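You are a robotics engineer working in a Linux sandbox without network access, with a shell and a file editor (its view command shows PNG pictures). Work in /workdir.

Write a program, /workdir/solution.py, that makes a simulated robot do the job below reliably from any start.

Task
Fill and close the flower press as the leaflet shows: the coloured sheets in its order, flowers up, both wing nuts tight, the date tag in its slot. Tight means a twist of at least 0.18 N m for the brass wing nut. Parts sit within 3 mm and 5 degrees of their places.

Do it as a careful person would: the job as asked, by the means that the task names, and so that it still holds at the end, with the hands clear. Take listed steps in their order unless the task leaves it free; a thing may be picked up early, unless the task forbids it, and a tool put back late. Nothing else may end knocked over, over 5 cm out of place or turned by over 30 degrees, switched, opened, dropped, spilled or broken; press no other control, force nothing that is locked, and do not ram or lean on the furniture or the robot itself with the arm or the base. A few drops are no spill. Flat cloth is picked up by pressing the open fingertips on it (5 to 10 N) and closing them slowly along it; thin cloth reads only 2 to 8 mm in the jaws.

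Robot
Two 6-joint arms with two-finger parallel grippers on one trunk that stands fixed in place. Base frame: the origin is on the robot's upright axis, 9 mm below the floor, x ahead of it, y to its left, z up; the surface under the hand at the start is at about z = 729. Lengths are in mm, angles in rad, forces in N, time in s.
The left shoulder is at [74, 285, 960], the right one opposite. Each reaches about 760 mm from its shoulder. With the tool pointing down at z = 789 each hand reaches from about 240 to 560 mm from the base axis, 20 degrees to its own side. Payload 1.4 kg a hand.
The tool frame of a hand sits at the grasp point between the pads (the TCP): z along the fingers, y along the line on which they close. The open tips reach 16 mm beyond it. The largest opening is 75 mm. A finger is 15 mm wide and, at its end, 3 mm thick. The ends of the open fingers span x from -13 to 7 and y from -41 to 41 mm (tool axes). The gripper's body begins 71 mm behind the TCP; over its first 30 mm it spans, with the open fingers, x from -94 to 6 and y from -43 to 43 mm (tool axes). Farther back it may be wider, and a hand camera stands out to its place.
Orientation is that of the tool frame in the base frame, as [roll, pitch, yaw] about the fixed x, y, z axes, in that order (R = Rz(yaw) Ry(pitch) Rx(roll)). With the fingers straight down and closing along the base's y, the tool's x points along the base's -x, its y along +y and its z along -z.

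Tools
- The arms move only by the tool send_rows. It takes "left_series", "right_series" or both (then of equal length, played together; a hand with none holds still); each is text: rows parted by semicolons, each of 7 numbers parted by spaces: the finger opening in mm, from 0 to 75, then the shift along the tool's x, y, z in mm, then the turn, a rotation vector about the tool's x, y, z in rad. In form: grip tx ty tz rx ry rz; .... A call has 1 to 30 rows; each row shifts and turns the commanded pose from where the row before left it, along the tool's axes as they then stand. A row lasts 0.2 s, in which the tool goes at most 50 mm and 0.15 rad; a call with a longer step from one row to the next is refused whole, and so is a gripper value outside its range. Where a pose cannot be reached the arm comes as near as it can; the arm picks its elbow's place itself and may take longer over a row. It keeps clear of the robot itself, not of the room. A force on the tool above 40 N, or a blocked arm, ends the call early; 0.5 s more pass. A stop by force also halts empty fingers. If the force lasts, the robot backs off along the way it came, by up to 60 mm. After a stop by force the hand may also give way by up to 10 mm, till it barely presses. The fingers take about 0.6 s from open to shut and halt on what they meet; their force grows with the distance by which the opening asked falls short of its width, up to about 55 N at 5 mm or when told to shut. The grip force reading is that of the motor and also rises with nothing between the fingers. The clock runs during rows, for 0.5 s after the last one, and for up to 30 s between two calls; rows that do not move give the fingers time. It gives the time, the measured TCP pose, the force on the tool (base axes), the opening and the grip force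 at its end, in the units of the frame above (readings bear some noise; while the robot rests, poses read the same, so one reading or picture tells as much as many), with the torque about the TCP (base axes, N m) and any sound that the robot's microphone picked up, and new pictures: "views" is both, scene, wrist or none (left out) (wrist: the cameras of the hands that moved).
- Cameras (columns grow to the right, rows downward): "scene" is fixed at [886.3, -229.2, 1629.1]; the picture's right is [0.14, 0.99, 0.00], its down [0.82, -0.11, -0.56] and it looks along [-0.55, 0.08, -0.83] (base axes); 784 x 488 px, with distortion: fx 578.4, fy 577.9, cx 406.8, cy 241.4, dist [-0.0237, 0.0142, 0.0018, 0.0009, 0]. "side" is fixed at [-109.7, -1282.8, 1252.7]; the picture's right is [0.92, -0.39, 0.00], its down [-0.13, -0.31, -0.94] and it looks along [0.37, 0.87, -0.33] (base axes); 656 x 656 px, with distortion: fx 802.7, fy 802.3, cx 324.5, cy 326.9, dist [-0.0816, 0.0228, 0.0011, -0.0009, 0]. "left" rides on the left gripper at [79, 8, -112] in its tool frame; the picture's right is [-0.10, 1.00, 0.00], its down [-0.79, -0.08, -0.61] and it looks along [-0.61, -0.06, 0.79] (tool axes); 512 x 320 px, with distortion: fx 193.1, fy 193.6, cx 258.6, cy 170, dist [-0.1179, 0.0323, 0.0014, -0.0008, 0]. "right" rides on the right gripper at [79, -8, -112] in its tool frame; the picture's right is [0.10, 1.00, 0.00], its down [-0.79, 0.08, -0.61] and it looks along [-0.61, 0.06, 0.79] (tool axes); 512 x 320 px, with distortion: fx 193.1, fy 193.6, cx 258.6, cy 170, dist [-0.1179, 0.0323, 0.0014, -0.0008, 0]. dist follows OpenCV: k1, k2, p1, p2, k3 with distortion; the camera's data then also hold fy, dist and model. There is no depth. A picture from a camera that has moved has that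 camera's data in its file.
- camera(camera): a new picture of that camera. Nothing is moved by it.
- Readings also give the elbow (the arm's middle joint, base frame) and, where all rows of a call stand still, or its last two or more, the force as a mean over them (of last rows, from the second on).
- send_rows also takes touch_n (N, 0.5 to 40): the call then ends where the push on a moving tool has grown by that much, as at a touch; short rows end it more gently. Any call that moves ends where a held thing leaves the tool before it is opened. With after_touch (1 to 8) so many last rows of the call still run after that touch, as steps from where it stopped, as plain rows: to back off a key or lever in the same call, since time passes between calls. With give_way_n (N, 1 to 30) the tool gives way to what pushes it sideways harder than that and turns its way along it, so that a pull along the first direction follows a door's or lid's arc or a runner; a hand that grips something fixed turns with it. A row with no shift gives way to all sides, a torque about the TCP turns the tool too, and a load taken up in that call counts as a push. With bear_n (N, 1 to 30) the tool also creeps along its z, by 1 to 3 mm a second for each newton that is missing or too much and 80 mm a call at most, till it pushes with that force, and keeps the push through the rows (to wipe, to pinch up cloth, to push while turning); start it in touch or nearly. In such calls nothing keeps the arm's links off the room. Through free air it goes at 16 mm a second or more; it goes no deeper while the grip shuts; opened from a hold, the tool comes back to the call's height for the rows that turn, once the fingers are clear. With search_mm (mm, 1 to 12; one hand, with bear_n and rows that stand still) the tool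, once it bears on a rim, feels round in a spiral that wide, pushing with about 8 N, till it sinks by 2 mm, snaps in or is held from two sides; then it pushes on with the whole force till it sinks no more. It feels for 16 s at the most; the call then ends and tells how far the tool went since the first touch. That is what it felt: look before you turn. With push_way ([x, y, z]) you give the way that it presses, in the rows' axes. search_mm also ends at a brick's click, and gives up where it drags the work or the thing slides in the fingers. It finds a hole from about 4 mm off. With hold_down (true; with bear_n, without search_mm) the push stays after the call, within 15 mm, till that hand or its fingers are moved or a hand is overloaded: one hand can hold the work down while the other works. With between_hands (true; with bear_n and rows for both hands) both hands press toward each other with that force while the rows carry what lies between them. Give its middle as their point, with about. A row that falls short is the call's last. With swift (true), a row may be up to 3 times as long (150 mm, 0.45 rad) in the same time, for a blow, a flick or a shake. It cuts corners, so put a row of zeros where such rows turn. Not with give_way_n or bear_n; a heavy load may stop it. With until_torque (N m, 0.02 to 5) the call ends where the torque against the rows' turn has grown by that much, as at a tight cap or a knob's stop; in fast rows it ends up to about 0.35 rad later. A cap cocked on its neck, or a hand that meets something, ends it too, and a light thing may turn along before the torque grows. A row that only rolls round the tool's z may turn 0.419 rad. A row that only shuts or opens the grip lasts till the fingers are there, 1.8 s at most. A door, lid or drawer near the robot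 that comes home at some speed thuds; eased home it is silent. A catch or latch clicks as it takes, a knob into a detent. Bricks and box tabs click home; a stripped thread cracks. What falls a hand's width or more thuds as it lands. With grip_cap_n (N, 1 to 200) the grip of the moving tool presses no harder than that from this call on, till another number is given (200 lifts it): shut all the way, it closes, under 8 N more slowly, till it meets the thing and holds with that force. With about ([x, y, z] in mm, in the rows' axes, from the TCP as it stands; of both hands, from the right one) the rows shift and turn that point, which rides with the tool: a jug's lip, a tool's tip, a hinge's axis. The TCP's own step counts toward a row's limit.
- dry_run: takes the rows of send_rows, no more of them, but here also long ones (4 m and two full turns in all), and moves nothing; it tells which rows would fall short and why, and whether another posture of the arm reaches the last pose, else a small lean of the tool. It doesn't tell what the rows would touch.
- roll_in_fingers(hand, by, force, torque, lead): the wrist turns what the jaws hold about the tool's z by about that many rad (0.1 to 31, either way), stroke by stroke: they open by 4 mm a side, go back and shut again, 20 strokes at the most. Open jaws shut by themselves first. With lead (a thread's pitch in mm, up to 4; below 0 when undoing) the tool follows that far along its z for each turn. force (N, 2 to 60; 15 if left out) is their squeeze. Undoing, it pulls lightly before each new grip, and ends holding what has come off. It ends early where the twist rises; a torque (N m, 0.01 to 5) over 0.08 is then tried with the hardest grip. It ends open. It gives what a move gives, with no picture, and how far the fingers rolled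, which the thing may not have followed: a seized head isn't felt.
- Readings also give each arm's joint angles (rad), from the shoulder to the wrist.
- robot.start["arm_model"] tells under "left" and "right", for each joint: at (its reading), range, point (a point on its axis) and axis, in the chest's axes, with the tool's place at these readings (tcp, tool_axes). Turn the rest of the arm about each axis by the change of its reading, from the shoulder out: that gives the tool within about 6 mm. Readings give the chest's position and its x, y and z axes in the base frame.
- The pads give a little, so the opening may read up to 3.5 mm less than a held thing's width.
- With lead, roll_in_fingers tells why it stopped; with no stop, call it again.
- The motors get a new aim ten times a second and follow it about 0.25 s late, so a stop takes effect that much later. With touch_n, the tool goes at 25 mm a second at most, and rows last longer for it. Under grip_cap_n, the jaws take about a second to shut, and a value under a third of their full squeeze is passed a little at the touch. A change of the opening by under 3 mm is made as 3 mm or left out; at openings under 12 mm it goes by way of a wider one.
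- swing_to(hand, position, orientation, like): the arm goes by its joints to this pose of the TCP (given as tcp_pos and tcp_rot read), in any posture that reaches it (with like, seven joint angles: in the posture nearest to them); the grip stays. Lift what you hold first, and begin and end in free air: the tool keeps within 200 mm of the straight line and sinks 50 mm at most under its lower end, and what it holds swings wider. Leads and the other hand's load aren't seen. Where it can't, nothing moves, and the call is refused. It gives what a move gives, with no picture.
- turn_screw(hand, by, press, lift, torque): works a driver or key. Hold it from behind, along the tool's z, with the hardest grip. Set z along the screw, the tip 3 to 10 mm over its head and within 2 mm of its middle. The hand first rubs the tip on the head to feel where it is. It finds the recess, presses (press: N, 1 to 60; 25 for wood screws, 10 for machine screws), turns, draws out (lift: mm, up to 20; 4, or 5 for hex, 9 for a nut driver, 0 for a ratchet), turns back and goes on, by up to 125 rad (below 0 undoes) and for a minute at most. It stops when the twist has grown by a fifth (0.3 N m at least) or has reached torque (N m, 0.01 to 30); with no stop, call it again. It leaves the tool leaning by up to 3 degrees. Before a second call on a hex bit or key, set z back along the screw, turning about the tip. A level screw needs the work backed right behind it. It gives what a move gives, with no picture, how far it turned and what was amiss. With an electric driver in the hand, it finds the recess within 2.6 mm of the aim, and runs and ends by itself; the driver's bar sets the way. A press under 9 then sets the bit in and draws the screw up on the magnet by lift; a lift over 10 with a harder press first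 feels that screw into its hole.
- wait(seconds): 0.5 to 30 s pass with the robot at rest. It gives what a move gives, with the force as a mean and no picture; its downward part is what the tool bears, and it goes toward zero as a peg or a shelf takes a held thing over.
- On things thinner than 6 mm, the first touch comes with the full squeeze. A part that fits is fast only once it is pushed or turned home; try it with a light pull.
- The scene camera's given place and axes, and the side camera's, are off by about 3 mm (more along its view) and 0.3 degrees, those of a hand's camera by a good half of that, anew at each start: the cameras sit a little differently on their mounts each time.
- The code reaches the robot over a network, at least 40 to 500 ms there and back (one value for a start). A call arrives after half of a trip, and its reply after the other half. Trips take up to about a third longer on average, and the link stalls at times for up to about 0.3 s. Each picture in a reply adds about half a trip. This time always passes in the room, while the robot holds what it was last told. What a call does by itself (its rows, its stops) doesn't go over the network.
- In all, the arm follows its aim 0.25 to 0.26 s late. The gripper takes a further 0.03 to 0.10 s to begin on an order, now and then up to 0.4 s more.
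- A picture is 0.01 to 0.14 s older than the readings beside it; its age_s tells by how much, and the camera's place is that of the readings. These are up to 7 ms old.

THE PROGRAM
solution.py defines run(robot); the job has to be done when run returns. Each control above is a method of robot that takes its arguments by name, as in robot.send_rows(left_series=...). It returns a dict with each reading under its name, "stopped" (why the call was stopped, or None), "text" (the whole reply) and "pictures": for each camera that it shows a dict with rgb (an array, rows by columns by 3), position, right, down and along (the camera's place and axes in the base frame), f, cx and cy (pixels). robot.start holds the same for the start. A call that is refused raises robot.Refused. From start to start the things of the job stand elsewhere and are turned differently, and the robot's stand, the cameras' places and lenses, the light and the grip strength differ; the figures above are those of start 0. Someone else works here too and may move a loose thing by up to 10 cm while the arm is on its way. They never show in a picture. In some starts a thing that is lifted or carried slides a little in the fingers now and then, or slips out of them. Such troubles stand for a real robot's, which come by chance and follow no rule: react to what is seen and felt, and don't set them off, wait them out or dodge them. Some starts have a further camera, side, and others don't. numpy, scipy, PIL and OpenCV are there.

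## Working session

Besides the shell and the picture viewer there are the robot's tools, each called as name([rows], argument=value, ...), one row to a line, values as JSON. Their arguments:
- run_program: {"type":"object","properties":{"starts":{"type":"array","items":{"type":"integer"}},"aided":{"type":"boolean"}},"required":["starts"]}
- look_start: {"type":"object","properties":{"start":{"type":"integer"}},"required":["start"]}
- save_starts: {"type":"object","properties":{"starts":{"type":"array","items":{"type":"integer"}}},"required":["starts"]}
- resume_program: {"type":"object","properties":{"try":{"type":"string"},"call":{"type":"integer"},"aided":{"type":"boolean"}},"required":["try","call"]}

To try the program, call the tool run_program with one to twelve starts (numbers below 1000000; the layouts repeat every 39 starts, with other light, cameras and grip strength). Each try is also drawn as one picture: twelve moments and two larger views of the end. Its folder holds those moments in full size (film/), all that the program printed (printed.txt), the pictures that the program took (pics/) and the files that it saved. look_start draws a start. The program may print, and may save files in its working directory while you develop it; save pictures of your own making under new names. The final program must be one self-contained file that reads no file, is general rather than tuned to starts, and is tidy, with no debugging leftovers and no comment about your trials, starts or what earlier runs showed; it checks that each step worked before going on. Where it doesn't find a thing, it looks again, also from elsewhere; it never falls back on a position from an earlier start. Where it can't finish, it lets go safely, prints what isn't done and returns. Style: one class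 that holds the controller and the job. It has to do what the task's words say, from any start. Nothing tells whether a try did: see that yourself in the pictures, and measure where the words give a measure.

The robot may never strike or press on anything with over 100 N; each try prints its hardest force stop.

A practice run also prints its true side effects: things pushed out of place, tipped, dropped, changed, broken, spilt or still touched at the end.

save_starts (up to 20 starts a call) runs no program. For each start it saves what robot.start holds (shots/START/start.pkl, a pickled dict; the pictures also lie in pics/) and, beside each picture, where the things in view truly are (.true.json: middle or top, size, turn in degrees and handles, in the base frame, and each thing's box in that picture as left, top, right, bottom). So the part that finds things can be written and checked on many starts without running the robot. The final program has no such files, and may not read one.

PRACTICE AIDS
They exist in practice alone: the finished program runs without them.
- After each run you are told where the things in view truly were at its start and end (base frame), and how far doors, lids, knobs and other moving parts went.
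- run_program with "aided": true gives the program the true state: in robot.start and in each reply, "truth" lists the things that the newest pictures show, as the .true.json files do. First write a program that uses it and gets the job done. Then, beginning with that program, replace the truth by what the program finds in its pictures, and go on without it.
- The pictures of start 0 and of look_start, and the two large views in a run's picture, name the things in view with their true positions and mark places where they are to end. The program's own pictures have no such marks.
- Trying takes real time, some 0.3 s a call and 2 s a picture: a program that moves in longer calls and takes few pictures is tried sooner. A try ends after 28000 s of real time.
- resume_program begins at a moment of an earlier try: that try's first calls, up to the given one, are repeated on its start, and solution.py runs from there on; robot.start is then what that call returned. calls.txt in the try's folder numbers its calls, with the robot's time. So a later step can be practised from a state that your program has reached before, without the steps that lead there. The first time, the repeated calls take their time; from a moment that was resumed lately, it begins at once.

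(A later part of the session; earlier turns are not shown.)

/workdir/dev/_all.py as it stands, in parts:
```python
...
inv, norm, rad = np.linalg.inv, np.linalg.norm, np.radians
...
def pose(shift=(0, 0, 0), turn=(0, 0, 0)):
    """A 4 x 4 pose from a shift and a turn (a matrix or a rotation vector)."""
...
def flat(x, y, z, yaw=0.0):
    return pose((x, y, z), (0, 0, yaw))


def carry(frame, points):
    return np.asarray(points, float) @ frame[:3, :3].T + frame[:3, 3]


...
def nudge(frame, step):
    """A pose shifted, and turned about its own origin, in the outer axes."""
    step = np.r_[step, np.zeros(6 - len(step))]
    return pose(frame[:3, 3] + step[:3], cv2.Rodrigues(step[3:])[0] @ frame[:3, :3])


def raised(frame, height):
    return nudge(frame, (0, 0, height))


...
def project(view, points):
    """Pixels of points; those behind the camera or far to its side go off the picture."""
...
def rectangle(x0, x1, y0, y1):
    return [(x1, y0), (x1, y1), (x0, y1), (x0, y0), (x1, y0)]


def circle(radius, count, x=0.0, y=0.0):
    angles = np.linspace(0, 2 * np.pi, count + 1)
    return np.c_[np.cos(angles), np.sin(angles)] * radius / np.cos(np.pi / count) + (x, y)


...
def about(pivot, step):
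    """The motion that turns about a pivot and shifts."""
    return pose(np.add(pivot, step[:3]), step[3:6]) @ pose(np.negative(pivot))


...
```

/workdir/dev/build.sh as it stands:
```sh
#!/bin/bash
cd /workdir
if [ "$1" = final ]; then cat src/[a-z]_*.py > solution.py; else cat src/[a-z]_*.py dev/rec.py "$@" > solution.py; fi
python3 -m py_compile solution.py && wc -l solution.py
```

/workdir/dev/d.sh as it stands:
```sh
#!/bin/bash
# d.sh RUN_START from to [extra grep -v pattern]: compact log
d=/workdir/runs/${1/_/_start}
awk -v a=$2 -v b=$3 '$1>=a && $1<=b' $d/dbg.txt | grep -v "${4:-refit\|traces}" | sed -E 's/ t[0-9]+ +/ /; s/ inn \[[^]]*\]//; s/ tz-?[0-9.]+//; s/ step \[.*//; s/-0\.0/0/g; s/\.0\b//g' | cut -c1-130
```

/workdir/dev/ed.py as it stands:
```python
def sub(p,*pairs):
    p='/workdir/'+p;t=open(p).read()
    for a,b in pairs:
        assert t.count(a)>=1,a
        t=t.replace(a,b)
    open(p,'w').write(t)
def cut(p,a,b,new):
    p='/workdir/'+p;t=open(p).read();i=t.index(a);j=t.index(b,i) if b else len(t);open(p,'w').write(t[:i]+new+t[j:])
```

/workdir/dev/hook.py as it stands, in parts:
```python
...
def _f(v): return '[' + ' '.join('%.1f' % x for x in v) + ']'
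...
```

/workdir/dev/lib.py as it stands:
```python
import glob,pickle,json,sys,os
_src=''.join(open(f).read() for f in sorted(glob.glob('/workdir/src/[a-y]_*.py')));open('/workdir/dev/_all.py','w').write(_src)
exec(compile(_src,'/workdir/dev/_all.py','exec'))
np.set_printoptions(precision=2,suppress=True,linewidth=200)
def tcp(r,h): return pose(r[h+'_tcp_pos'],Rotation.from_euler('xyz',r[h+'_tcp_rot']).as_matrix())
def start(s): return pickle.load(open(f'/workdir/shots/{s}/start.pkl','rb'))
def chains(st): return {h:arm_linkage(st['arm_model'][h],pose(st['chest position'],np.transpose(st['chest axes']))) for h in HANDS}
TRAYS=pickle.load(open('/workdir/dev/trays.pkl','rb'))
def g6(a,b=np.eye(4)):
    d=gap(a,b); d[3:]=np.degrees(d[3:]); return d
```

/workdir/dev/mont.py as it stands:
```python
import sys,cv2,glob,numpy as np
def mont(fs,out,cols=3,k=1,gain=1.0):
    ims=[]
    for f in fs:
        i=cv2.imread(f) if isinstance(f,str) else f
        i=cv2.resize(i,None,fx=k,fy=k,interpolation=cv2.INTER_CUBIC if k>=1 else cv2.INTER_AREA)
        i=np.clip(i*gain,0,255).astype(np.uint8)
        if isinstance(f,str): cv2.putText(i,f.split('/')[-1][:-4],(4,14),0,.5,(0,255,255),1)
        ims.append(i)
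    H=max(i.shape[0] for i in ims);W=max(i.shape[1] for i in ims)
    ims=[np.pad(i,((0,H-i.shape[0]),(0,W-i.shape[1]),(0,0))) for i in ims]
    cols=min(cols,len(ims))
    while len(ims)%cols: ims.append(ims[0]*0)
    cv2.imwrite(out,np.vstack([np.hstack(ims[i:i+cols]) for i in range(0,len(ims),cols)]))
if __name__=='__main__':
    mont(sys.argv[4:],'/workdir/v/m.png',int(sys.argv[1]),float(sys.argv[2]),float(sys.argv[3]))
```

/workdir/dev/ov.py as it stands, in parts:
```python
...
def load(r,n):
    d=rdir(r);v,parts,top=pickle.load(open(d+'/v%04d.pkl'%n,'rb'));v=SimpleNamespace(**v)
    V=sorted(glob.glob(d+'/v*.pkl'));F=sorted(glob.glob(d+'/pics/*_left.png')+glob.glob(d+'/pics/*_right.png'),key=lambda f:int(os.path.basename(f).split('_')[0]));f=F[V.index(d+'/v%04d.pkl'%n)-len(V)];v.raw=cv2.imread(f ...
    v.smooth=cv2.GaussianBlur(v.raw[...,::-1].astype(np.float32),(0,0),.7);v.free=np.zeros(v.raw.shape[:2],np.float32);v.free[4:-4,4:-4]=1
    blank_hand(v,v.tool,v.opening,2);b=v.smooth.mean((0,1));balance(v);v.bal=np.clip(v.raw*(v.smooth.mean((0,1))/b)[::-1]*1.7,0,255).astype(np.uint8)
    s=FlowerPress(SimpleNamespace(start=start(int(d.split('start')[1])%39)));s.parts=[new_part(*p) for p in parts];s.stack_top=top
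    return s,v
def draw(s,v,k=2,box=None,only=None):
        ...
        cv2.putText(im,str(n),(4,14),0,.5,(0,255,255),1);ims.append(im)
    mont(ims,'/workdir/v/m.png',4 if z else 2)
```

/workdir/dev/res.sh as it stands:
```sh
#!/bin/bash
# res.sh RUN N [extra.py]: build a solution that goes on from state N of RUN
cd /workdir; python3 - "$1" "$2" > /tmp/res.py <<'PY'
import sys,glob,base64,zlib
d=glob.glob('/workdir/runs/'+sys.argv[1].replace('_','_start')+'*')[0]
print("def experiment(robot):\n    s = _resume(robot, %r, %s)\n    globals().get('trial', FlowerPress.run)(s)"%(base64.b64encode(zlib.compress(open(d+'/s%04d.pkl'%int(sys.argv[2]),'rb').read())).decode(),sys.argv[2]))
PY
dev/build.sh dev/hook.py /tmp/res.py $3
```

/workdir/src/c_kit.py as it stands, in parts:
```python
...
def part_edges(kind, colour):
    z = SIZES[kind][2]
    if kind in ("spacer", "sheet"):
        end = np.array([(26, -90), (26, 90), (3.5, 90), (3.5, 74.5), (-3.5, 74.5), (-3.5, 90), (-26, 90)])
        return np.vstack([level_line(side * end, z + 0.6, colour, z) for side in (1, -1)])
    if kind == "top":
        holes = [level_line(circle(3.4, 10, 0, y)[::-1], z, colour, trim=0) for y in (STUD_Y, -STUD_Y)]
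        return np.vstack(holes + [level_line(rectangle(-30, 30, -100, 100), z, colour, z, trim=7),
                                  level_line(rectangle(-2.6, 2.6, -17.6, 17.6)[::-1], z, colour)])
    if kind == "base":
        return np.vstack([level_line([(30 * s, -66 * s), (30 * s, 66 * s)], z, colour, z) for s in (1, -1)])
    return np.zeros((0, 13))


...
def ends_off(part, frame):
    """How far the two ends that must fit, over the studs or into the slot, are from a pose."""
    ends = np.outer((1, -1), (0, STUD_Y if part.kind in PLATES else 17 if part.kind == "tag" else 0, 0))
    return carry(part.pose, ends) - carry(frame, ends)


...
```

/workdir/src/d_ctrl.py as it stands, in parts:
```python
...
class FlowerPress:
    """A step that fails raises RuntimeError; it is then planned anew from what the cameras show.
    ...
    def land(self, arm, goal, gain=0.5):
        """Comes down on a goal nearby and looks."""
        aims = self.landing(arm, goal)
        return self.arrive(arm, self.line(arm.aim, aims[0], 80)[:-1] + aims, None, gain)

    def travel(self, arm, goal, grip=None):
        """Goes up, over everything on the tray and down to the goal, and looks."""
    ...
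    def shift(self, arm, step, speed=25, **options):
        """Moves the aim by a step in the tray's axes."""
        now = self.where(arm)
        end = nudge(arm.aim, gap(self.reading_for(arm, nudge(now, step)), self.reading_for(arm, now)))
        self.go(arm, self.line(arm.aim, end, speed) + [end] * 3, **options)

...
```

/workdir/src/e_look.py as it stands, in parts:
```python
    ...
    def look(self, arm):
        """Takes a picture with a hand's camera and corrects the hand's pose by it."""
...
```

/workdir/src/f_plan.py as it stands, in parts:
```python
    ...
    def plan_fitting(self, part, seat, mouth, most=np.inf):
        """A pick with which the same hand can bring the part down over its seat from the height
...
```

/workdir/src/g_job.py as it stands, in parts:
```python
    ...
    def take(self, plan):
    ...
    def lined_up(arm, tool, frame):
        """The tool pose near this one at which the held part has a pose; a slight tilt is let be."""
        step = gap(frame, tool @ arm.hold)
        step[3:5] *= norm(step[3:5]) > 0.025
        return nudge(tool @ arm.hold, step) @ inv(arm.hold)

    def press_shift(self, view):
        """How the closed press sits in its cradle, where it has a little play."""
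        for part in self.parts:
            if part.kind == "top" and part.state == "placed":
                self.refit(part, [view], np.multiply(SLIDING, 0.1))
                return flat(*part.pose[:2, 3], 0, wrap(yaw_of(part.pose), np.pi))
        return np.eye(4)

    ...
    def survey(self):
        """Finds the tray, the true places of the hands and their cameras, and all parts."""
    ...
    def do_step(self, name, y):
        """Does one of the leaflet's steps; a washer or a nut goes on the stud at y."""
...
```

resume_program(try="024_start50", call=739)

```text
start 50: the program ran to its end; ended at 3238 s after 548 calls; force stops 0; side effects: none; picture: runs/027_start50/film.png
truly, at the start (base frame, mm): corrugated spacer middle [227.0, 188.0, 732.0], turned -89.0 degrees; daisy blotter sheet middle [417.0, -299.0, 731.0], turned -89.0 degrees; corrugated spacer middle [317.0, 189.0, 732.0], turned -89.0 degrees; violet blotter sheet middle [237.0, -302.0, 731.0], turned -89.0 degrees; corrugated spacer middle [407.0, 191.0, 732.0], turned -89.0 degrees; poppy blotter sheet middle [507.0, -297.0, 731.0], turned -89.0 degrees; corrugated spacer middle [497.0, 193.0, 732.0], turned -89.0 degrees; fern blotter sheet middle [327.0, -300.0, 731.0], turned -89.0 degrees; corrugated spacer middle [440.0, -53.0, 732.0], turned -89.0 degrees; flower press top middle [522.0, -51.0, 736.0], turned -89.0 degrees; brass washer middle [241.0, -2.0, 731.0], turned -89.0 degrees; brass washer middle [243.0, -112.0, 731.0], turned -89.0 degrees; date tag middle [242.0, -57.0, 745.0], turned -89.0 degrees; brass wing nut middle [296.0, -175.0, 728.0], turned -90.0 degrees; brass wing nut middle [282.0, 62.0, 728.0], turned 20.0 degrees; flower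 press base middle [355.0, -55.0, 757.0], turned -89.0 degrees
truly, at the end (base frame, mm): corrugated spacer middle [355.0, -55.0, 736.0], turned -89.0 degrees; daisy blotter sheet middle [355.0, -55.0, 739.0], turned -89.0 degrees; corrugated spacer middle [356.0, -55.0, 742.0], turned -89.0 degrees; violet blotter sheet middle [356.0, -54.0, 745.0], turned -89.0 degrees; corrugated spacer middle [356.0, -54.0, 748.0], turned -89.0 degrees; poppy blotter sheet middle [356.0, -54.0, 751.0], turned -89.0 degrees; fern blotter sheet middle [356.0, -55.0, 757.0], turned -89.0 degrees; corrugated spacer middle [355.0, -54.0, 754.0], turned -89.0 degrees; flower press top middle [356.0, -54.0, 768.0], turned -89.0 degrees; brass washer middle [355.0, 24.0, 775.0], turned -61.0 degrees; brass washer middle [357.0, -132.0, 775.0], turned -84.0 degrees; date tag middle [353.0, -317.0, 722.0], turned -61.0 degrees; brass wing nut middle [357.0, -132.0, 784.0], turned -6.0 degrees; brass wing nut middle [354.0, 24.0, 784.0], turned -10.0 degrees; badge press lever middle [266.0, 488.0, 1058.0], turned to -0.0 degrees (shut 0.0, open 70.0)
truly, parts that move: badge press lever turns from 0 (shut) to 70 (open) degrees: -0 at the start, -0 to -0 on the way, -0 at the end; badge press ram slides from 0 (shut) to 52 (open) mm: -0 at the start, -0 to -0 on the way, -0 at the end
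Trying again: the tag doesn't go in.
  STOP 81 stopped in row 12 (left hand): the held thing left the tool; the commanded pose is now the measured one
Trying again: the right arm didn't finish a move (out of reach).
Stopped: the tag can't be put in its place. Not done: tag.
calls 548 real 1577 s, of it robot 1443 s
```

```bash
cd /workdir/dev && ./d.sh 027_50 0 100 'refitW\|traces\|look\|refit top' | cut -c1-100 | head -80
```

```text
0 ===== tag
0 approach left tag [-113 2.6 46 -90 0 0] 18 
3 refit tag [-113 0 0 0 0 0] n7 0.17
5 refit tag [-114.2 0.5 0 0 0 -0.2] n45 1.00
7 refit tag [-114.2 0.5 0 0 0 -0.2] n46 1.00
7 shift [0 0 -17.4]
9 grip 0 3 52.9
10 shift [0 0 20]
12 refit tag [-114.3 3 13.8 0.3 0.5 -0.1] n28 0.86
12 insert [0 3.5 100.5 -90 6 0]
14 refit tag [0.2 -5.7 74.7 -5.7 -0.2 0.3] n30 0.91
16 refit tag [-0.6 -4.7 58.7 -5.9 0 -0.3] n30 0.90
16 sink tag 2.5 [0.3 -0.5 3.7 0.3 -0.5 3.7]
16 shift [0 0 -6.2]
18 refit tag [-1.1 -3.2 54.9 -5.6 0.3 -0.3] n27 0.82
18 shift [0 0 -2.6]
20 refit tag [-1 -3 53.5 -5.6 0.2 -0.4] n20 1.00
20 sunk False [-0.1 1.2 -1.4 -0.1 1.2 -1.6] F [1.8 -2.4 7.6]
20 shift [0 0 20]
22 refit tag [-2.8 -0.8 65.4 -5.2 0.6 -0.4] n24 0.72
24 refit tag [-3.5 -2.7 61 -5.6 0.2 -0.5] n27 0.83
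26 refit tag [-0.8 -2.8 59.8 -5.6 0.2 -0.5] n30 0.90
26 sink tag 2.5 [0.1 1.5 4.9 -0.1 1.5 4.7]
26 shift [0 0 -7.4]
28 refit tag [-0.1 -3.6 54 -5.7 0.2 -0.4] n23 0.96
28 shift [0 0 -1.6]
30 refit tag [-0.2 -3.5 53.5 -5.8 0.2 -0.4] n21 1.00
30 sunk False [0.7 0.8 -1.4 0.5 0.8 -1.5] F [-3.7 5.2 2.9]
30 shift [0 0 20]
32 refit tag [-0.5 -4 63.2 -5.7 0.5 -0.4] n30 0.91
34 refit tag [-1.5 -5.7 61.3 -6 -0.2 -0.3] n26 0.80
36 refit tag [1 -5.3 58 -6.1 -0.1 -0.4] n26 0.80
38 refit tag [-2.2 -2.9 59.4 -5.7 0.2 -0.2] n14 0.43
40 refit tag [-0.4 -4.7 58.8 -6 0.2 -0.2] n29 1.00
40 sink tag 2.5 [0.2 -0.2 3.8 0.2 -0.2 3.8]
40 shift [0 0 -6.3]
42 refit tag [-0.6 -4.4 54.7 -6 0.2 -0.2] n24 1.00
42 shift [0 0 -2.2]
44 refit tag [-0.6 -4.3 54.6 -6 0.2 -0.3] n24 1.00
44 sunk False [0 0.2 -0.3 0 0.2 -0.4] F [1 -4.8 8.5]
44 shift [0 0 20]
46 refit tag [-0.2 -4.8 65 -5.8 0.3 -0.2] n29 1.00
48 refit tag [-0.5 -4.8 62.1 -5.9 -0.1 -0.4] n29 1.00
48 sink tag 2.5 [0.1 -0.4 7.1 0 -0.4 7.1]
48 shift [0 0 -9.6]
50 refit tag [-1 -4.1 54.7 -5.8 0 -0.4] n24 1.00
50 shift [0 0 -2.2]
52 refit tag [-1 -4 54.4 -5.8 0 -0.4] n23 1.00
52 sunk False [-0.4 0.5 -0.5 -0.5 0.5 -0.6] F [-2.1 0.3 6.5]
52 shift [0 0 20]
54 refit tag [-0.3 -5.2 63.2 -5.8 0 -0.4] n29 1.00
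56 refit tag [-1.2 -4.6 60.4 -6.3 -0.1 -0.4] n28 0.97
56 sink tag 2.5 [-0.7 -0.1 5.3 -0.7 0 5.5]
56 shift [0 0 -8]
58 refit tag [-1.3 -4.3 54.6 -6.3 -0.2 -0.4] n23 1.00
58 sunk False [-0.7 0.2 -0.5 -0.8 0.2 -0.3] F [2.2 -4.3 8.7]
58 shift [0 0 20]
60 refit tag [-0.5 -5.3 65.3 -6.3 -0.1 -0.4] n29 1.00
62 refit tag [-1 -4.5 61.9 -6 -0.1 -0.1] n29 1.00
62 sink tag 2.5 [-0.6 -0.1 6.9 -0.6 -0.1 6.9]
62 shift [0 0 -9.4]
64 refit tag [-0.8 -3.7 54.7 -5.8 0.1 -0.1] n22 0.93
64 shift [0 0 -2.3]
66 refit tag [-0.8 -3.7 54.6 -5.8 0 -0.1] n24 1.00
66 sunk False [-0.4 0.8 -0.3 -0.4 0.8 -0.4] F [1 -1.5 10.2]
66 shift [0 0 20]
68 refit tag [-0.3 -4.4 62.3 -5.8 0.1 -0.1] n29 1.00
70 refit tag [-0.9 -4 61.1 -6.1 -0.1 -0.4] n29 1.00
70 sink tag 2.5 [-0.5 0.4 6.1 -0.6 0.4 6.1]
70 shift [0 0 -8.6]
72 refit tag [-0.6 -4.5 54.6 -6.2 -0.2 -0.4] n24 1.00
72 sunk False [-0.1 -0.1 -0.4 -0.2 -0.1 -0.3] F [2.6 -4.3 7.6]
72 shift [0 0 20]
74 refit tag [-0.6 -4.4 64.6 -6.1 -0.1 -0.4] n29 1.00
76 refit tag [-1.5 -3.4 60.7 -5.9 0.1 0] n22 0.77
78 refit tag [0.8 -6.2 60.1 -6.2 -0.2 -0.2] n29 1.00
80 refit tag [-1.5 -3.5 59.8 -5.9 0 -0.5] n28 0.97
80 !! insert the tag doesn't go in
80 !! advance the tag doesn't go in
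81 ===== tag
```

```bash
cd /workdir/dev && cat > zz.py <<'EOF'
# zz.py RUN kind r k n...: zoom on a part, raw and with overlay
from ov import *
a=sys.argv[1:];r,k=int(a[2]),int(a[3]);A=[];B=[]
for n in map(int,a[4:]):
    s,v=load(a[0],n);p=min((p for p in s.parts if p.kind==a[1]),key=lambda p:norm(p.pose[:3,3]-v.tool[:3,3]));c=project(v,carry(p.pose,(0,0,p.high[2]*.3)))
    B.append(draw(s,v,k,(*c,r)));s.fixed=s.fixed[:1];im=draw(s,v,k,(*c,r),[]);cv2.putText(im,str(n),(4,14),0,.5,(0,255,255),1);A.append(im)
mont(A+B,'/workdir/v/m.png',len(A))
EOF
python3 zz.py 027_50 tag 40 5 3 24 44
```

```text
(no output)
```

View /workdir/v/m.png

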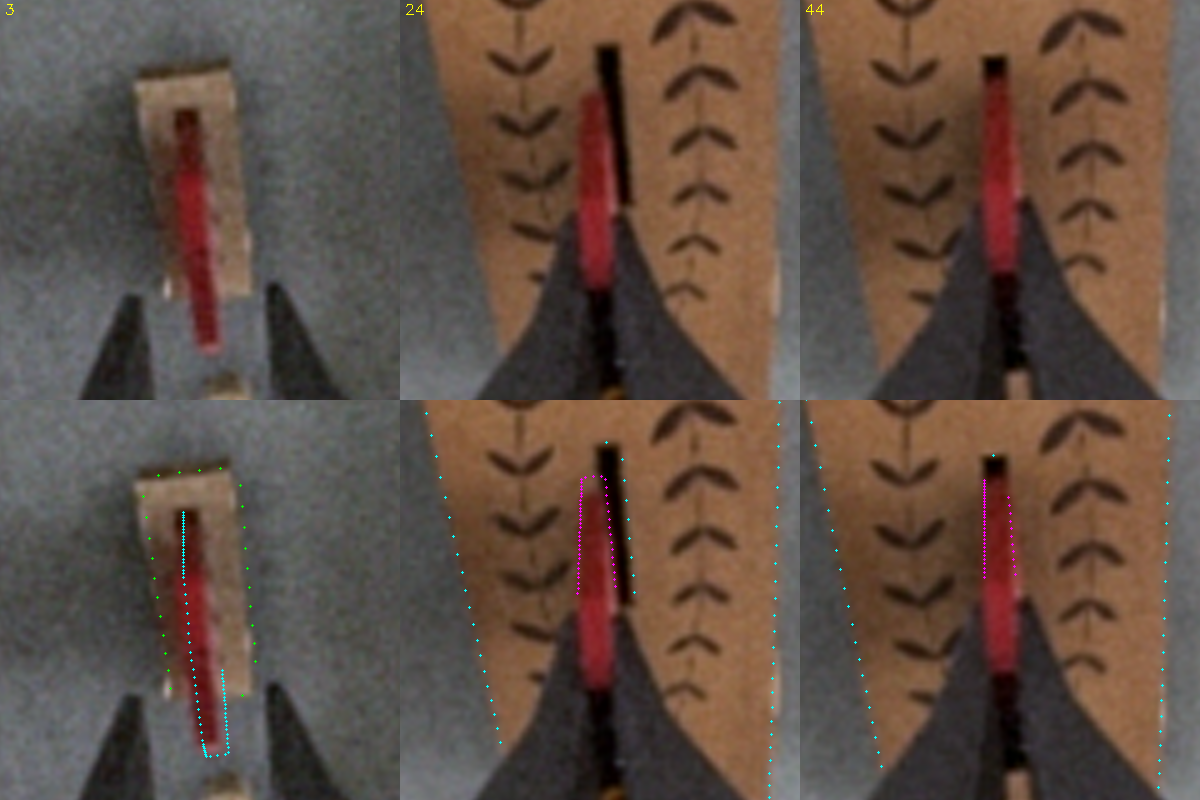

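```bash
cd /workdir/dev && ./d.sh 027_50 80 125 'refit\|traces\|shift' | cut -c1-110 | head -24; python3 zz.py 027_50 tag 40 5 $(grep -B0 " look " ../runs/027_start50/dbg.txt | awk '$1>100 && $1<160{print $1}' | sed -n '4p;5p;12p')
```

```text
80 look l [-1.4 1.9 105.4 -89.4 2 -1.2] n261 0.97 o3 F [-2.2 3.5 0.6]
80 !! insert the tag doesn't go in
80 !! advance the tag doesn't go in
81 ===== tag
81 find tag
85 look r [-101.6 2 61.6 92.5 -0.4 1.1] n183 0.97 o75 F [-0.4 0.1 2]
88 look r [-109.9 -9.6 56.9 -59.8 0 0.2] n130 0.88 o75 F [-0.2 -0.5 1.5]
88 recognise False tag [-117.2 0.4 32.3 -3.6 1.3 -1.5] tilt 4
91 look r [-91.6 -38 79 120.6 44.7 -0.6] n178 0.91 o75 F [1.6 0.8 -0.6]
91 recognise False tag [-117.2 0.4 32.3 -3.6 1.3 -1.5] tilt 4
94 look r [-110.4 30.8 51.6 -30.5 -0.1 -0.7] n223 0.98 o75 F [-0.5 0.2 2.1]
97 look r [-119.6 45.1 49.5 89.6 0 0.2] n133 0.84 o75 F [0.8 0 1.6]
97 recognise False tag [-117.2 0.4 32.3 -3.6 1.3 -1.5] tilt 4
99 look r [-112.7 -13 67.3 90.2 44.5 -1.2] n123 0.85 o75 F [0.1 0.5 2.6]
99 recognise False tag [-117.2 0.4 32.3 -3.6 1.3 -1.5] tilt 4
102 look r [-107.7 40.8 55.5 -30 0.6 -0.9] n233 0.98 o75 F [-0.4 0.1 2.2]
105 look r [-116.9 54.3 55.3 90 0.3 0.1] n183 0.95 o75 F [-0.3 -0.2 2.6]
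105 recognise False tag [-117.2 0.4 32.3 -3.6 1.3 -1.5] tilt 4
107 look r [-108.5 37.1 53.5 120 24.7 -0.5] n164 0.89 o75 F [-1.1 -0.4 1.3]
107 recognise False tag [-117.2 0.4 32.3 -3.6 1.3 -1.5] tilt 4
112 look r [-95.8 45.3 56.7 -30 -0.1 -0.2] n241 0.98 o75 F [0 0 1.7]
115 look r [-105.7 57.5 52 90 0.6 0.1] n177 0.95 o75 F [-2.3 -3.1 1.9]
115 recognise False tag [-117.2 0.4 32.3 -3.6 1.3 -1.5] tilt 4
117 look r [-74.8 114.8 57 120.1 -0.2 -0.3] n199 0.91 o75 F [-0.7 0.7 1.8]Traceback (most recent call last):
  File "/workdir/dev/zz.py", line 6, in <module>
    B.append(draw(s,v,k,(*c,r)));s.fixed=s.fixed[:1];im=draw(s,v,k,(*c,r),[]);cv2.putText(im,str(n),(4,14),0,.5,(0,255,255),1);A.append(im)
                                                                              ~~~~~~~~~~~^^^^^^^^^^^^^^^^^^^^^^^^^^^^^^^^^^^^^
cv2.error: OpenCV(4.12.0) :-1: error: (-5:Bad argument) in function 'putText'
> Overload resolution failed:
>  - Layout of the output array img is incompatible with cv::Mat
>  - Expected Ptr<cv::UMat> for argument 'img'
```

View /workdir/v/m.png

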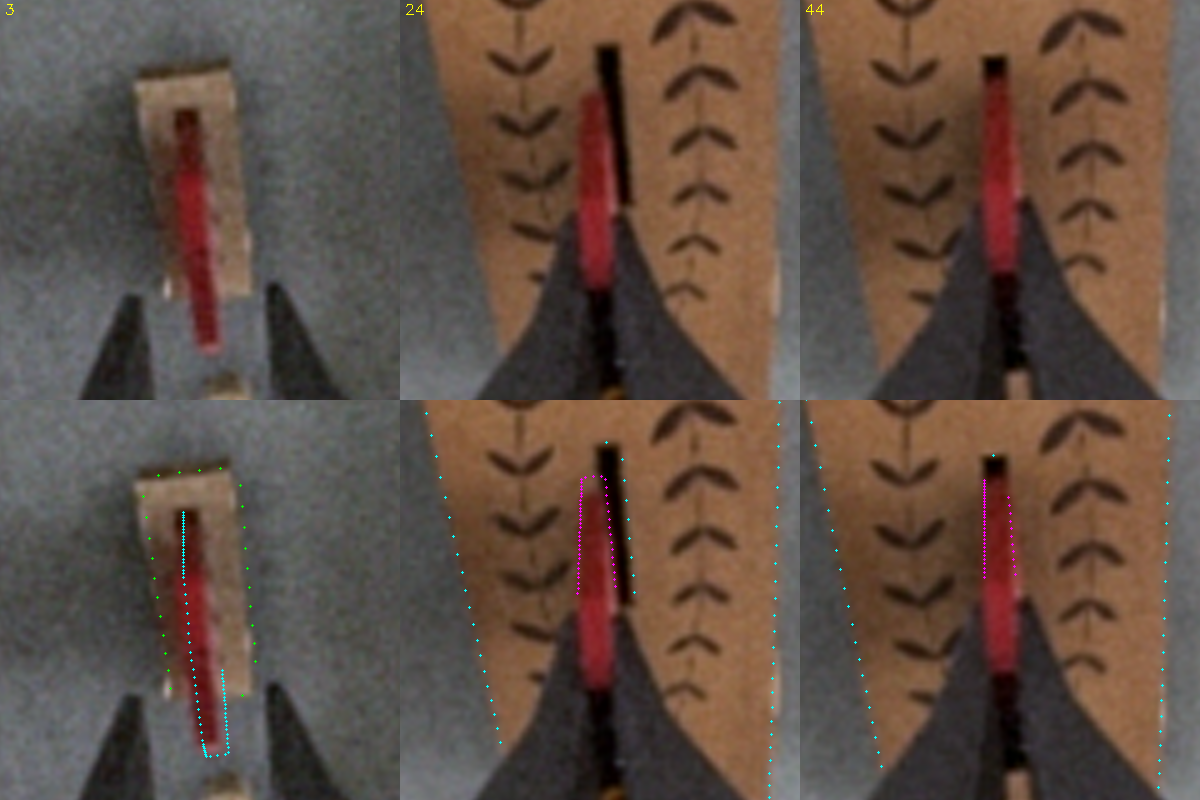

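```bash
cd /workdir/dev && grep "recognise True" ../runs/027_start50/dbg.txt | head -3 | cut -c1-100; python3 zz.py 027_50 tag 50 4 $(grep "recognise True" ../runs/027_start50/dbg.txt | awk '{print $1}' | sed -n '1p;2p;3p')
```

```text
147 t2078 recognise True tag [-114.7 29.4 11.8 -95.3 -23.6 -63.2] tilt 91
170 t2145 recognise True tag [18.9 246.2 2.8 0.5 -91.7 2.9] tilt 92
196 t2228 recognise True tag [16.4 244.8 2.4 -0.2 -89.6 -3.4] tilt 90
```

View /workdir/v/m.png

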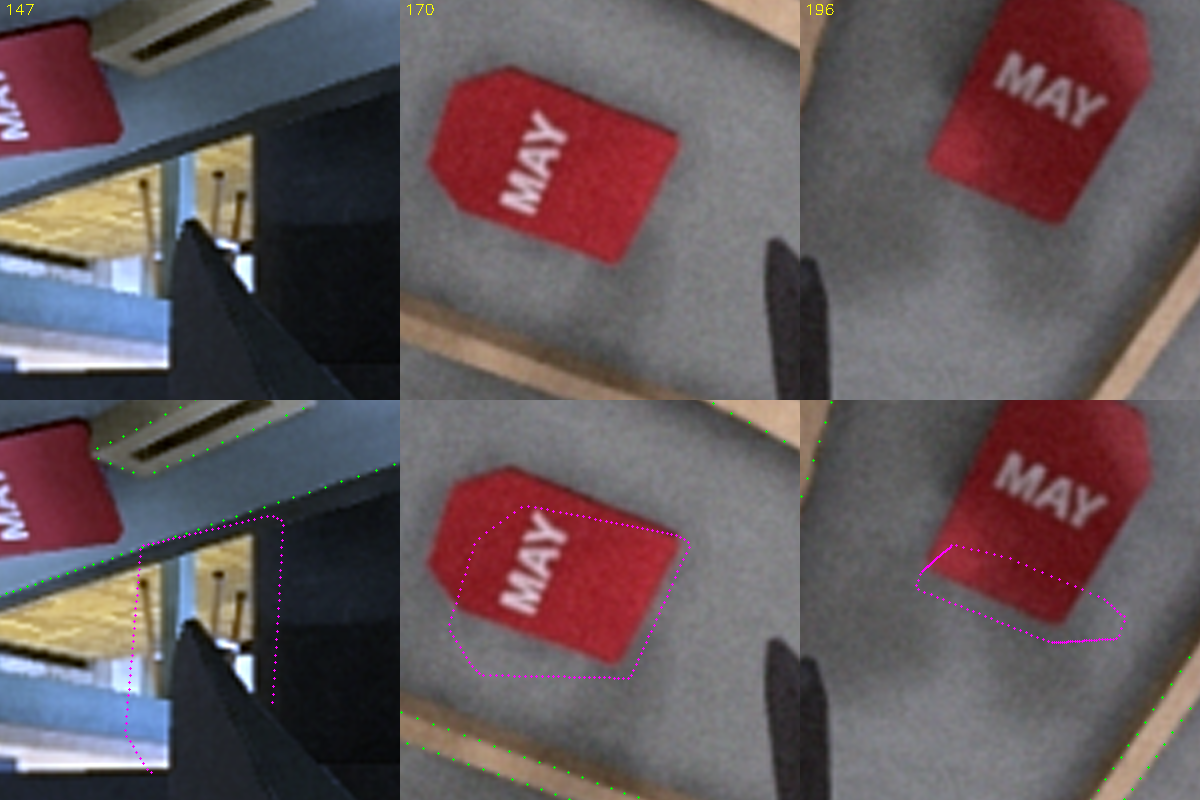

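```bash
cd /workdir/dev && cat > x2.py <<'EOF'
from ov import *
for f in glob.glob('../shots/0/pics/*scene*.true.json')+glob.glob('../shots/0/*scene*.true.json'):
    t=json.load(open(f));t=t if isinstance(t,list) else t.get('things',t)
    for x in t:
        if 'tag' in x['name'] or 'press top' in x['name']: print(x)
ims=[]
def rect(r,n,c,z,R=32,k=6):
    s,v=load(r,n);x,y=np.meshgrid(np.arange(-R,R,1/k),np.arange(-R,R,1/k));P=np.stack([x+c[0],y+c[1],0*x+z],-1)
    im=cv2.remap(v.bal,project(v,P).astype(np.float32),None,cv2.INTER_CUBIC)
    for a in range(-30,31,10):
        for b in range(-30,31,10): cv2.circle(im,((a+R)*k,(b+R)*k),1,(0,255,0),-1)
    ims.append(im);return im
rect('027_50',170,(-6,245),4);rect('027_50',196,(-9,246),4)
rect('024_50',297,(0,0),53.2) if 0 else None
L=[int(l.split()[0]) for l in open('../runs/024_start50/dbg.txt') if ' look ' in l and 268<int(l.split()[0])<292]
print(L);rect('024_50',L[-1],(0,0),53.2)
mont(ims,'../v/m.png',3)
EOF
python3 x2.py
```

```text
{'name': 'flower press top', 'centre': [575.0, -186.0, 754.0], 'size': [200.0, 60.0, 12.0], 'yaw': -94.0, 'tilt': 0, 'foot_top_z': [748.0, 760.0], 'box': [347, 364, 476, 410]}
{'name': 'date tag', 'centre': [296.0, -164.0, 763.0], 'size': [34.0, 4.0, 50.0], 'yaw': -94.0, 'tilt': 0, 'foot_top_z': [738.0, 788.0], 'box': [392, 228, 410, 243]}
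[272, 274, 277, 279, 281, 283, 285, 287, 291]
```

View /workdir/v/m.png

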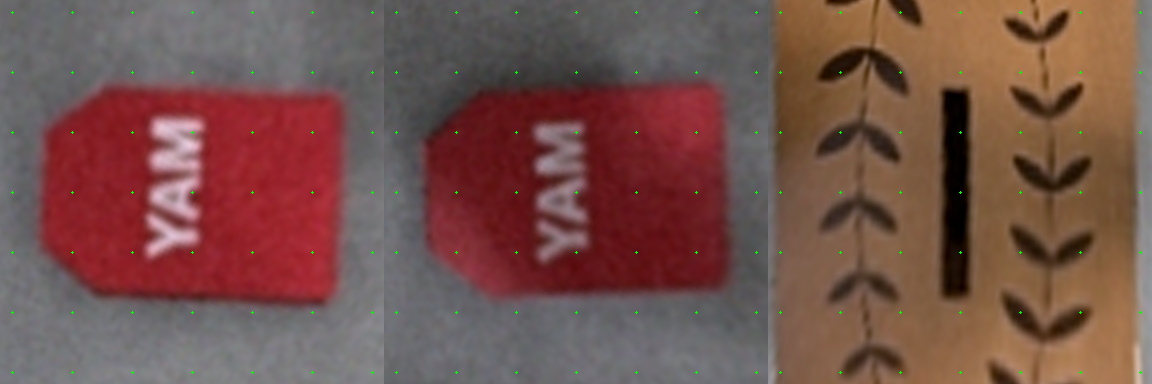

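```bash
cd /workdir/dev && cat > /tmp/e.py <<'EOF'
from ed import *
sub('src/c_kit.py',("rectangle(-2.6, 2.6, -17.6, 17.6)","rectangle(-2.3, 2.3, -17.3, 17.3)"))
EOF
PYTHONPATH=. python3 /tmp/e.py; cat > x.py <<'EOF'

def trial(s):
    global CORNER_FIRST
    CORNER_FIRST = about((0, 17, 0), (0, -6, 0, -0.26, 0, 0))
    part = next(p for p in s.parts if p.name == 'tag')
    plan = s.plan_fitting(part, flat(0, 0, s.stack_top - 9), s.stack_top); arm = plan.arm
    s.take(plan)
    tool = s.lined_up(arm, plan.over @ plan.grasp, plan.over)
    v = s.travel(arm, raised(tool, 14))
    for x in (0, 0, 0, .5, .5, .5, 1, 1, 1.5, 1.5, 2, -.5, -.5, -1, -1, -1.5):
        over = s.press_shift(v) @ plan.over; tool = s.lined_up(arm, tool, over)
        v = s.land(arm, nudge(tool, (x, 0, 4))); over = s.press_shift(v) @ plan.over; a = ends_off(part, over)[0]
        s.shift(arm, (0, 0, -5 - a[2]), 7); v = s.look(arm); over = s.press_shift(v) @ plan.over
        print(x, _f(a), _f(ends_off(part, over)[0]), _f(arm.force), _f((over @ inv(plan.over))[:2, 3]))
        s.shift(arm, (0, 0, 20), 40); v = s.look(arm)
EOF
./res.sh 024_50 739 dev/x.py
```

```text
1793 solution.py
```

resume_program(try="024_start50", call=739)

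```text
start 50: the program ran to its end; ended at 1745 s after 13 calls; force stops 0; side effects: none; picture: runs/028_start50/film.png
truly, at the start (base frame, mm): corrugated spacer middle [227.0, 188.0, 732.0], turned -89.0 degrees; daisy blotter sheet middle [417.0, -299.0, 731.0], turned -89.0 degrees; corrugated spacer middle [317.0, 189.0, 732.0], turned -89.0 degrees; violet blotter sheet middle [237.0, -302.0, 731.0], turned -89.0 degrees; corrugated spacer middle [407.0, 191.0, 732.0], turned -89.0 degrees; poppy blotter sheet middle [507.0, -297.0, 731.0], turned -89.0 degrees; corrugated spacer middle [497.0, 193.0, 732.0], turned -89.0 degrees; fern blotter sheet middle [327.0, -300.0, 731.0], turned -89.0 degrees; corrugated spacer middle [440.0, -53.0, 732.0], turned -89.0 degrees; flower press top middle [522.0, -51.0, 736.0], turned -89.0 degrees; brass washer middle [241.0, -2.0, 731.0], turned -89.0 degrees; brass washer middle [243.0, -112.0, 731.0], turned -89.0 degrees; date tag middle [242.0, -57.0, 745.0], turned -89.0 degrees; brass wing nut middle [296.0, -175.0, 728.0], turned -90.0 degrees; brass wing nut middle [282.0, 62.0, 728.0], turned 20.0 degrees; flower press base middle [355.0, -55.0, 757.0], turned -89.0 degrees
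truly, at the end (base frame, mm): corrugated spacer middle [355.0, -54.0, 736.0], turned -89.0 degrees; daisy blotter sheet middle [354.0, -55.0, 739.0], turned -89.0 degrees; corrugated spacer middle [356.0, -54.0, 742.0], turned -89.0 degrees; violet blotter sheet middle [356.0, -54.0, 745.0], turned -89.0 degrees; corrugated spacer middle [355.0, -54.0, 748.0], turned -89.0 degrees; poppy blotter sheet middle [356.0, -54.0, 751.0], turned -89.0 degrees; fern blotter sheet middle [356.0, -54.0, 757.0], turned -89.0 degrees; corrugated spacer middle [355.0, -54.0, 754.0], turned -89.0 degrees; flower press top middle [356.0, -54.0, 768.0], turned -89.0 degrees; brass washer middle [354.0, 24.0, 775.0], turned -61.0 degrees; brass washer middle [356.0, -131.0, 775.0], turned -84.0 degrees; date tag middle [256.0, -114.0, 731.0], turned -13.0 degrees; brass wing nut middle [356.0, -132.0, 784.0], turned -6.0 degrees; brass wing nut middle [354.0, 24.0, 784.0], turned -10.0 degrees; flower press base middle [355.0, -54.0, 757.0], turned -89.0 degrees; flower press project board middle [367.0, -54.0, 724.0], turned -89.0 degrees
truly, parts that move: badge press lever turns from 0 (shut) to 70 (open) degrees: -0 at the start, -0 to -0 on the way, -0 at the end
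  STOP 13 stopped in row 7 (left hand): the held thing left the tool; the commanded pose is now the measured one
1778, in experiment
    globals().get('trial', FlowerPress.run)(s)
    ~~~~~~~~~~~~~~~~~~~~~~~~~~~~~~~~~~~~~~~^^^
  File "solution.py", line 1787, in trial
    v = s.travel(arm, raised(tool, 14))
  File "solution.py", line 885, in travel
    return self.arrive(arm, aims, grips, 1.0)
           ~~~~~~~~~~~^^^^^^^^^^^^^^^^^^^^^^^
  File "solution.py", line 860, in arrive
    self.go(arm, aims, grip)
    ~~~~~~~^^^^^^^^^^^^^^^^^
  File "solution.py", line 822, in go
    raise RuntimeError(f"the {arm.name} arm didn't finish a move ({stopped})")
RuntimeError: the left arm didn't finish a move (stopped in row 7 (left hand): the held thing left the tool; the commanded pose is now the measured one)

calls 13 real 32 s, of it robot 32 s
```

```bash
cd /workdir/dev && cat >> x.py <<'EOF'
def experiment(robot):
    s = FlowerPress(robot); s.survey(); s.do_step('top', 0); trial(s)
EOF
./build.sh dev/hook.py dev/x.py
```

```text
1792 solution.py
```

run_program(starts=[81,90])

```text
start 81: the program ran to its end; ended at 362 s after 181 calls; force stops 0; side effects: press tag is still touched; picture: runs/029_start81/film.png
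truly, at the start (base frame, mm): corrugated spacer middle [254.0, 209.0, 745.0], turned -85.0 degrees; daisy blotter sheet middle [476.0, -263.0, 744.0], turned -85.0 degrees; corrugated spacer middle [344.0, 217.0, 745.0], turned -85.0 degrees; violet blotter sheet middle [297.0, -279.0, 744.0], turned -85.0 degrees; corrugated spacer middle [433.0, 225.0, 745.0], turned -85.0 degrees; poppy blotter sheet middle [566.0, -255.0, 744.0], turned -85.0 degrees; corrugated spacer middle [523.0, 233.0, 745.0], turned -85.0 degrees; fern blotter sheet middle [386.0, -271.0, 744.0], turned -85.0 degrees; corrugated spacer middle [483.0, -17.0, 745.0], turned -85.0 degrees; flower press top middle [564.0, -10.0, 749.0], turned -85.0 degrees; brass washer middle [281.0, 21.0, 743.0], turned -85.0 degrees; brass washer middle [290.0, -89.0, 743.0], turned -85.0 degrees; date tag middle [285.0, -34.0, 758.0], turned -85.0 degrees; brass wing nut middle [214.0, -81.0, 732.0], turned 49.0 degrees; brass wing nut middle [334.0, -61.0, 740.0], turned 117.0 degrees; flower press base middle [398.0, -24.0, 770.0], turned -85.0 degrees
truly, at the end (base frame, mm): corrugated spacer middle [254.0, 209.0, 745.0], turned -85.0 degrees; daisy blotter sheet middle [476.0, -263.0, 744.0], turned -85.0 degrees; corrugated spacer middle [344.0, 217.0, 745.0], turned -85.0 degrees; violet blotter sheet middle [297.0, -279.0, 744.0], turned -85.0 degrees; corrugated spacer middle [433.0, 225.0, 745.0], turned -85.0 degrees; poppy blotter sheet middle [566.0, -255.0, 744.0], turned -85.0 degrees; corrugated spacer middle [523.0, 233.0, 745.0], turned -85.0 degrees; fern blotter sheet middle [386.0, -271.0, 744.0], turned -85.0 degrees; corrugated spacer middle [483.0, -17.0, 745.0], turned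 -85.0 degrees; flower press top middle [399.0, -24.0, 753.0], turned -85.0 degrees; brass washer middle [281.0, 21.0, 743.0], turned -85.0 degrees; brass washer middle [290.0, -89.0, 743.0], turned -85.0 degrees; date tag middle [398.0, -24.0, 791.0], turned -85.0 degrees; brass wing nut middle [214.0, -81.0, 732.0], turned 49.0 degrees; brass wing nut middle [334.0, -61.0, 740.0], turned 117.0 degrees; flower press base middle [399.0, -25.0, 770.0], turned -85.0 degrees
truly, parts that move: badge press lever turns from 0 (shut) to 70 (open) degrees: -0 at the start, -0 to -0 on the way, -0 at the end
0 [0.2 -0.7 2.7] [0.2 -0.2 -2.5] [-3.5 1.1 3.4] [-0.4 0.2]
0 [0.8 0.4 5.7] [0.6 0.6 -2.7] [2.9 -0.9 8.9] [-0.3 0.2]
0 [1.0 -0.2 4.9] [0.3 0.6 -2.7] [-2.3 1.7 2.4] [-0.2 0.1]
0.5 [3.3 -1.0 4.8] [3.1 -0.8 3.8] [0.0 -0.6 14.9] [-0.1 0.0]
0.5 [-3.3 0.0 4.9] [-3.2 0.3 3.8] [0.9 -1.0 14.9] [0.0 0.0]
0.5 [0.7 0.7 5.0] [0.8 0.6 -2.8] [-1.7 2.4 3.8] [0.1 -0.2]
1 [0.5 0.3 5.2] [0.6 0.3 -2.6] [1.9 -0.1 7.3] [0.3 -0.3]
1 [1.1 -0.2 7.2] [0.7 -0.1 -2.4] [-1.7 1.1 5.9] [0.9 -0.4]
1.5 [2.2 -0.5 5.5] [0.7 0.3 -2.7] [-5.1 3.7 5.3] [1.0 -0.5]
1.5 [0.7 -0.8 5.6] [0.9 -0.0 -2.5] [-0.4 1.5 4.9] [1.2 -0.6]
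2 [2.8 -0.5 5.1] [2.8 -0.5 3.8] [1.7 -1.0 15.4] [1.3 -0.7]
-0.5 [-0.4 -0.2 4.5] [0.2 0.5 -2.9] [-3.1 2.9 4.0] [1.2 -0.7]
-0.5 [-1.0 -0.8 4.9] [-1.3 -0.6 3.7] [0.8 -1.2 13.5] [0.9 -0.7]
-1 [-3.3 -2.2 6.2] [-3.0 -1.9 3.8] [1.0 0.1 16.3] [0.8 -0.5]
-1 [0.4 0.8 5.9] [0.1 1.1 -3.0] [-1.3 1.8 4.9] [0.8 -0.7]
-1.5 [-0.6 -0.7 6.3] [-0.7 -0.6 3.9] [1.4 -0.5 16.2] [1.1 -0.8]
calls 181 real 554 s, of it robot 534 s

start 90: the program ran to its end; ended at 277 s after 155 calls; force stops 0; side effects: press tag is still touched; picture: runs/029_start90/film.png
truly, at the start (base frame, mm): corrugated spacer middle [224.0, 231.0, 741.0], turned -87.0 degrees; daisy blotter sheet middle [429.0, -249.0, 740.0], turned -87.0 degrees; corrugated spacer middle [313.0, 235.0, 741.0], turned -87.0 degrees; violet blotter sheet middle [249.0, -259.0, 740.0], turned -87.0 degrees; corrugated spacer middle [403.0, 240.0, 741.0], turned -87.0 degrees; poppy blotter sheet middle [519.0, -244.0, 740.0], turned -87.0 degrees; corrugated spacer middle [493.0, 245.0, 741.0], turned -87.0 degrees; fern blotter sheet middle [339.0, -254.0, 740.0], turned -87.0 degrees; corrugated spacer middle [444.0, -3.0, 741.0], turned -87.0 degrees; flower press top middle [526.0, 1.0, 745.0], turned -87.0 degrees; brass washer middle [244.0, 41.0, 740.0], turned -87.0 degrees; brass washer middle [249.0, -68.0, 740.0], turned -87.0 degrees; date tag middle [246.0, -13.0, 754.0], turned -87.0 degrees; brass wing nut middle [193.0, -87.0, 737.0], turned -82.0 degrees; brass wing nut middle [191.0, 97.0, 737.0], turned 7.0 degrees; flower press base middle [359.0, -7.0, 766.0], turned -87.0 degrees
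truly, at the end (base frame, mm): corrugated spacer middle [224.0, 231.0, 741.0], turned -87.0 degrees; daisy blotter sheet middle [429.0, -249.0, 740.0], turned -87.0 degrees; corrugated spacer middle [313.0, 235.0, 741.0], turned -87.0 degrees; violet blotter sheet middle [249.0, -259.0, 740.0], turned -87.0 degrees; corrugated spacer middle [403.0, 240.0, 741.0], turned -87.0 degrees; poppy blotter sheet middle [519.0, -244.0, 740.0], turned -87.0 degrees; corrugated spacer middle [493.0, 245.0, 741.0], turned -87.0 degrees; fern blotter sheet middle [339.0, -254.0, 740.0], turned -87.0 degrees; corrugated spacer middle [444.0, -3.0, 741.0], turned -87.0 degrees; flower press top middle [360.0, -8.0, 749.0], turned -87.0 degrees; brass washer middle [244.0, 41.0, 740.0], turned -87.0 degrees; brass washer middle [249.0, -68.0, 740.0], turned -87.0 degrees; date tag middle [359.0, -6.0, 793.0], turned -87.0 degrees; brass wing nut middle [193.0, -87.0, 737.0], turned -82.0 degrees; brass wing nut middle [191.0, 97.0, 737.0], turned 7.0 degrees; flower press base middle [359.0, -8.0, 766.0], turned -87.0 degrees
truly, parts that move: badge press lever turns from 0 (shut) to 70 (open) degrees: -0 at the start, -0 to -0 on the way, -0 at the end
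0 [1.1 -1.6 5.4] [0.3 -1.0 -4.5] [-2.3 1.5 1.6] [-0.3 -0.1]
0 [-0.7 -1.8 6.8] [-1.2 -1.4 -0.7] [0.7 -0.6 13.7] [-0.2 0.1]
0 [0.8 -0.3 4.8] [-0.1 0.9 -5.3] [-0.5 0.4 1.2] [-0.5 -0.1]
0.5 [0.9 0.1 4.4] [0.3 1.3 -5.0] [-1.0 -1.0 1.3] [-0.6 -0.2]
0.5 [0.8 0.9 6.1] [0.3 1.8 -5.4] [-0.2 0.3 2.6] [-0.7 -0.2]
0.5 [0.3 -0.6 5.6] [0.3 0.7 -5.3] [0.2 0.1 1.3] [-0.3 -0.1]
1 [0.3 0.4 3.4] [0.3 1.9 -4.5] [-2.6 1.8 -0.1] [-0.1 -0.1]
1 [-1.6 -1.9 4.2] [-0.4 -2.1 -4.8] [0.0 -0.2 2.2] [0.2 -0.1]
1.5 [1.0 -0.3 3.5] [0.3 0.3 -4.1] [-2.4 1.2 1.4] [0.2 -0.2]
1.5 [3.8 -0.4 5.3] [2.8 0.6 -0.6] [1.0 -1.3 11.8] [0.7 -0.2]
2 [0.9 0.5 5.1] [1.3 1.6 -0.6] [-2.2 1.6 8.2] [0.8 -0.3]
-0.5 [-0.5 -0.5 4.4] [-0.4 -0.2 -3.9] [-0.5 0.4 2.1] [0.8 -0.4]
-0.5 [-1.3 -0.6 4.7] [-1.3 -0.1 -0.7] [1.7 -0.1 13.1] [0.8 -0.4]
-1 [-1.9 2.3 3.9] [-0.1 0.3 -3.3] [-0.9 0.3 2.8] [0.8 -0.4]
-1 [-1.2 -1.9 6.1] [-1.4 -1.7 -0.6] [-0.6 1.2 10.9] [0.8 -0.5]
-1.5 [-1.1 0.9 5.2] [-0.4 1.1 -6.0] [-1.6 0.6 1.0] [0.7 -0.5]
calls 155 real 446 s, of it robot 434 s
```

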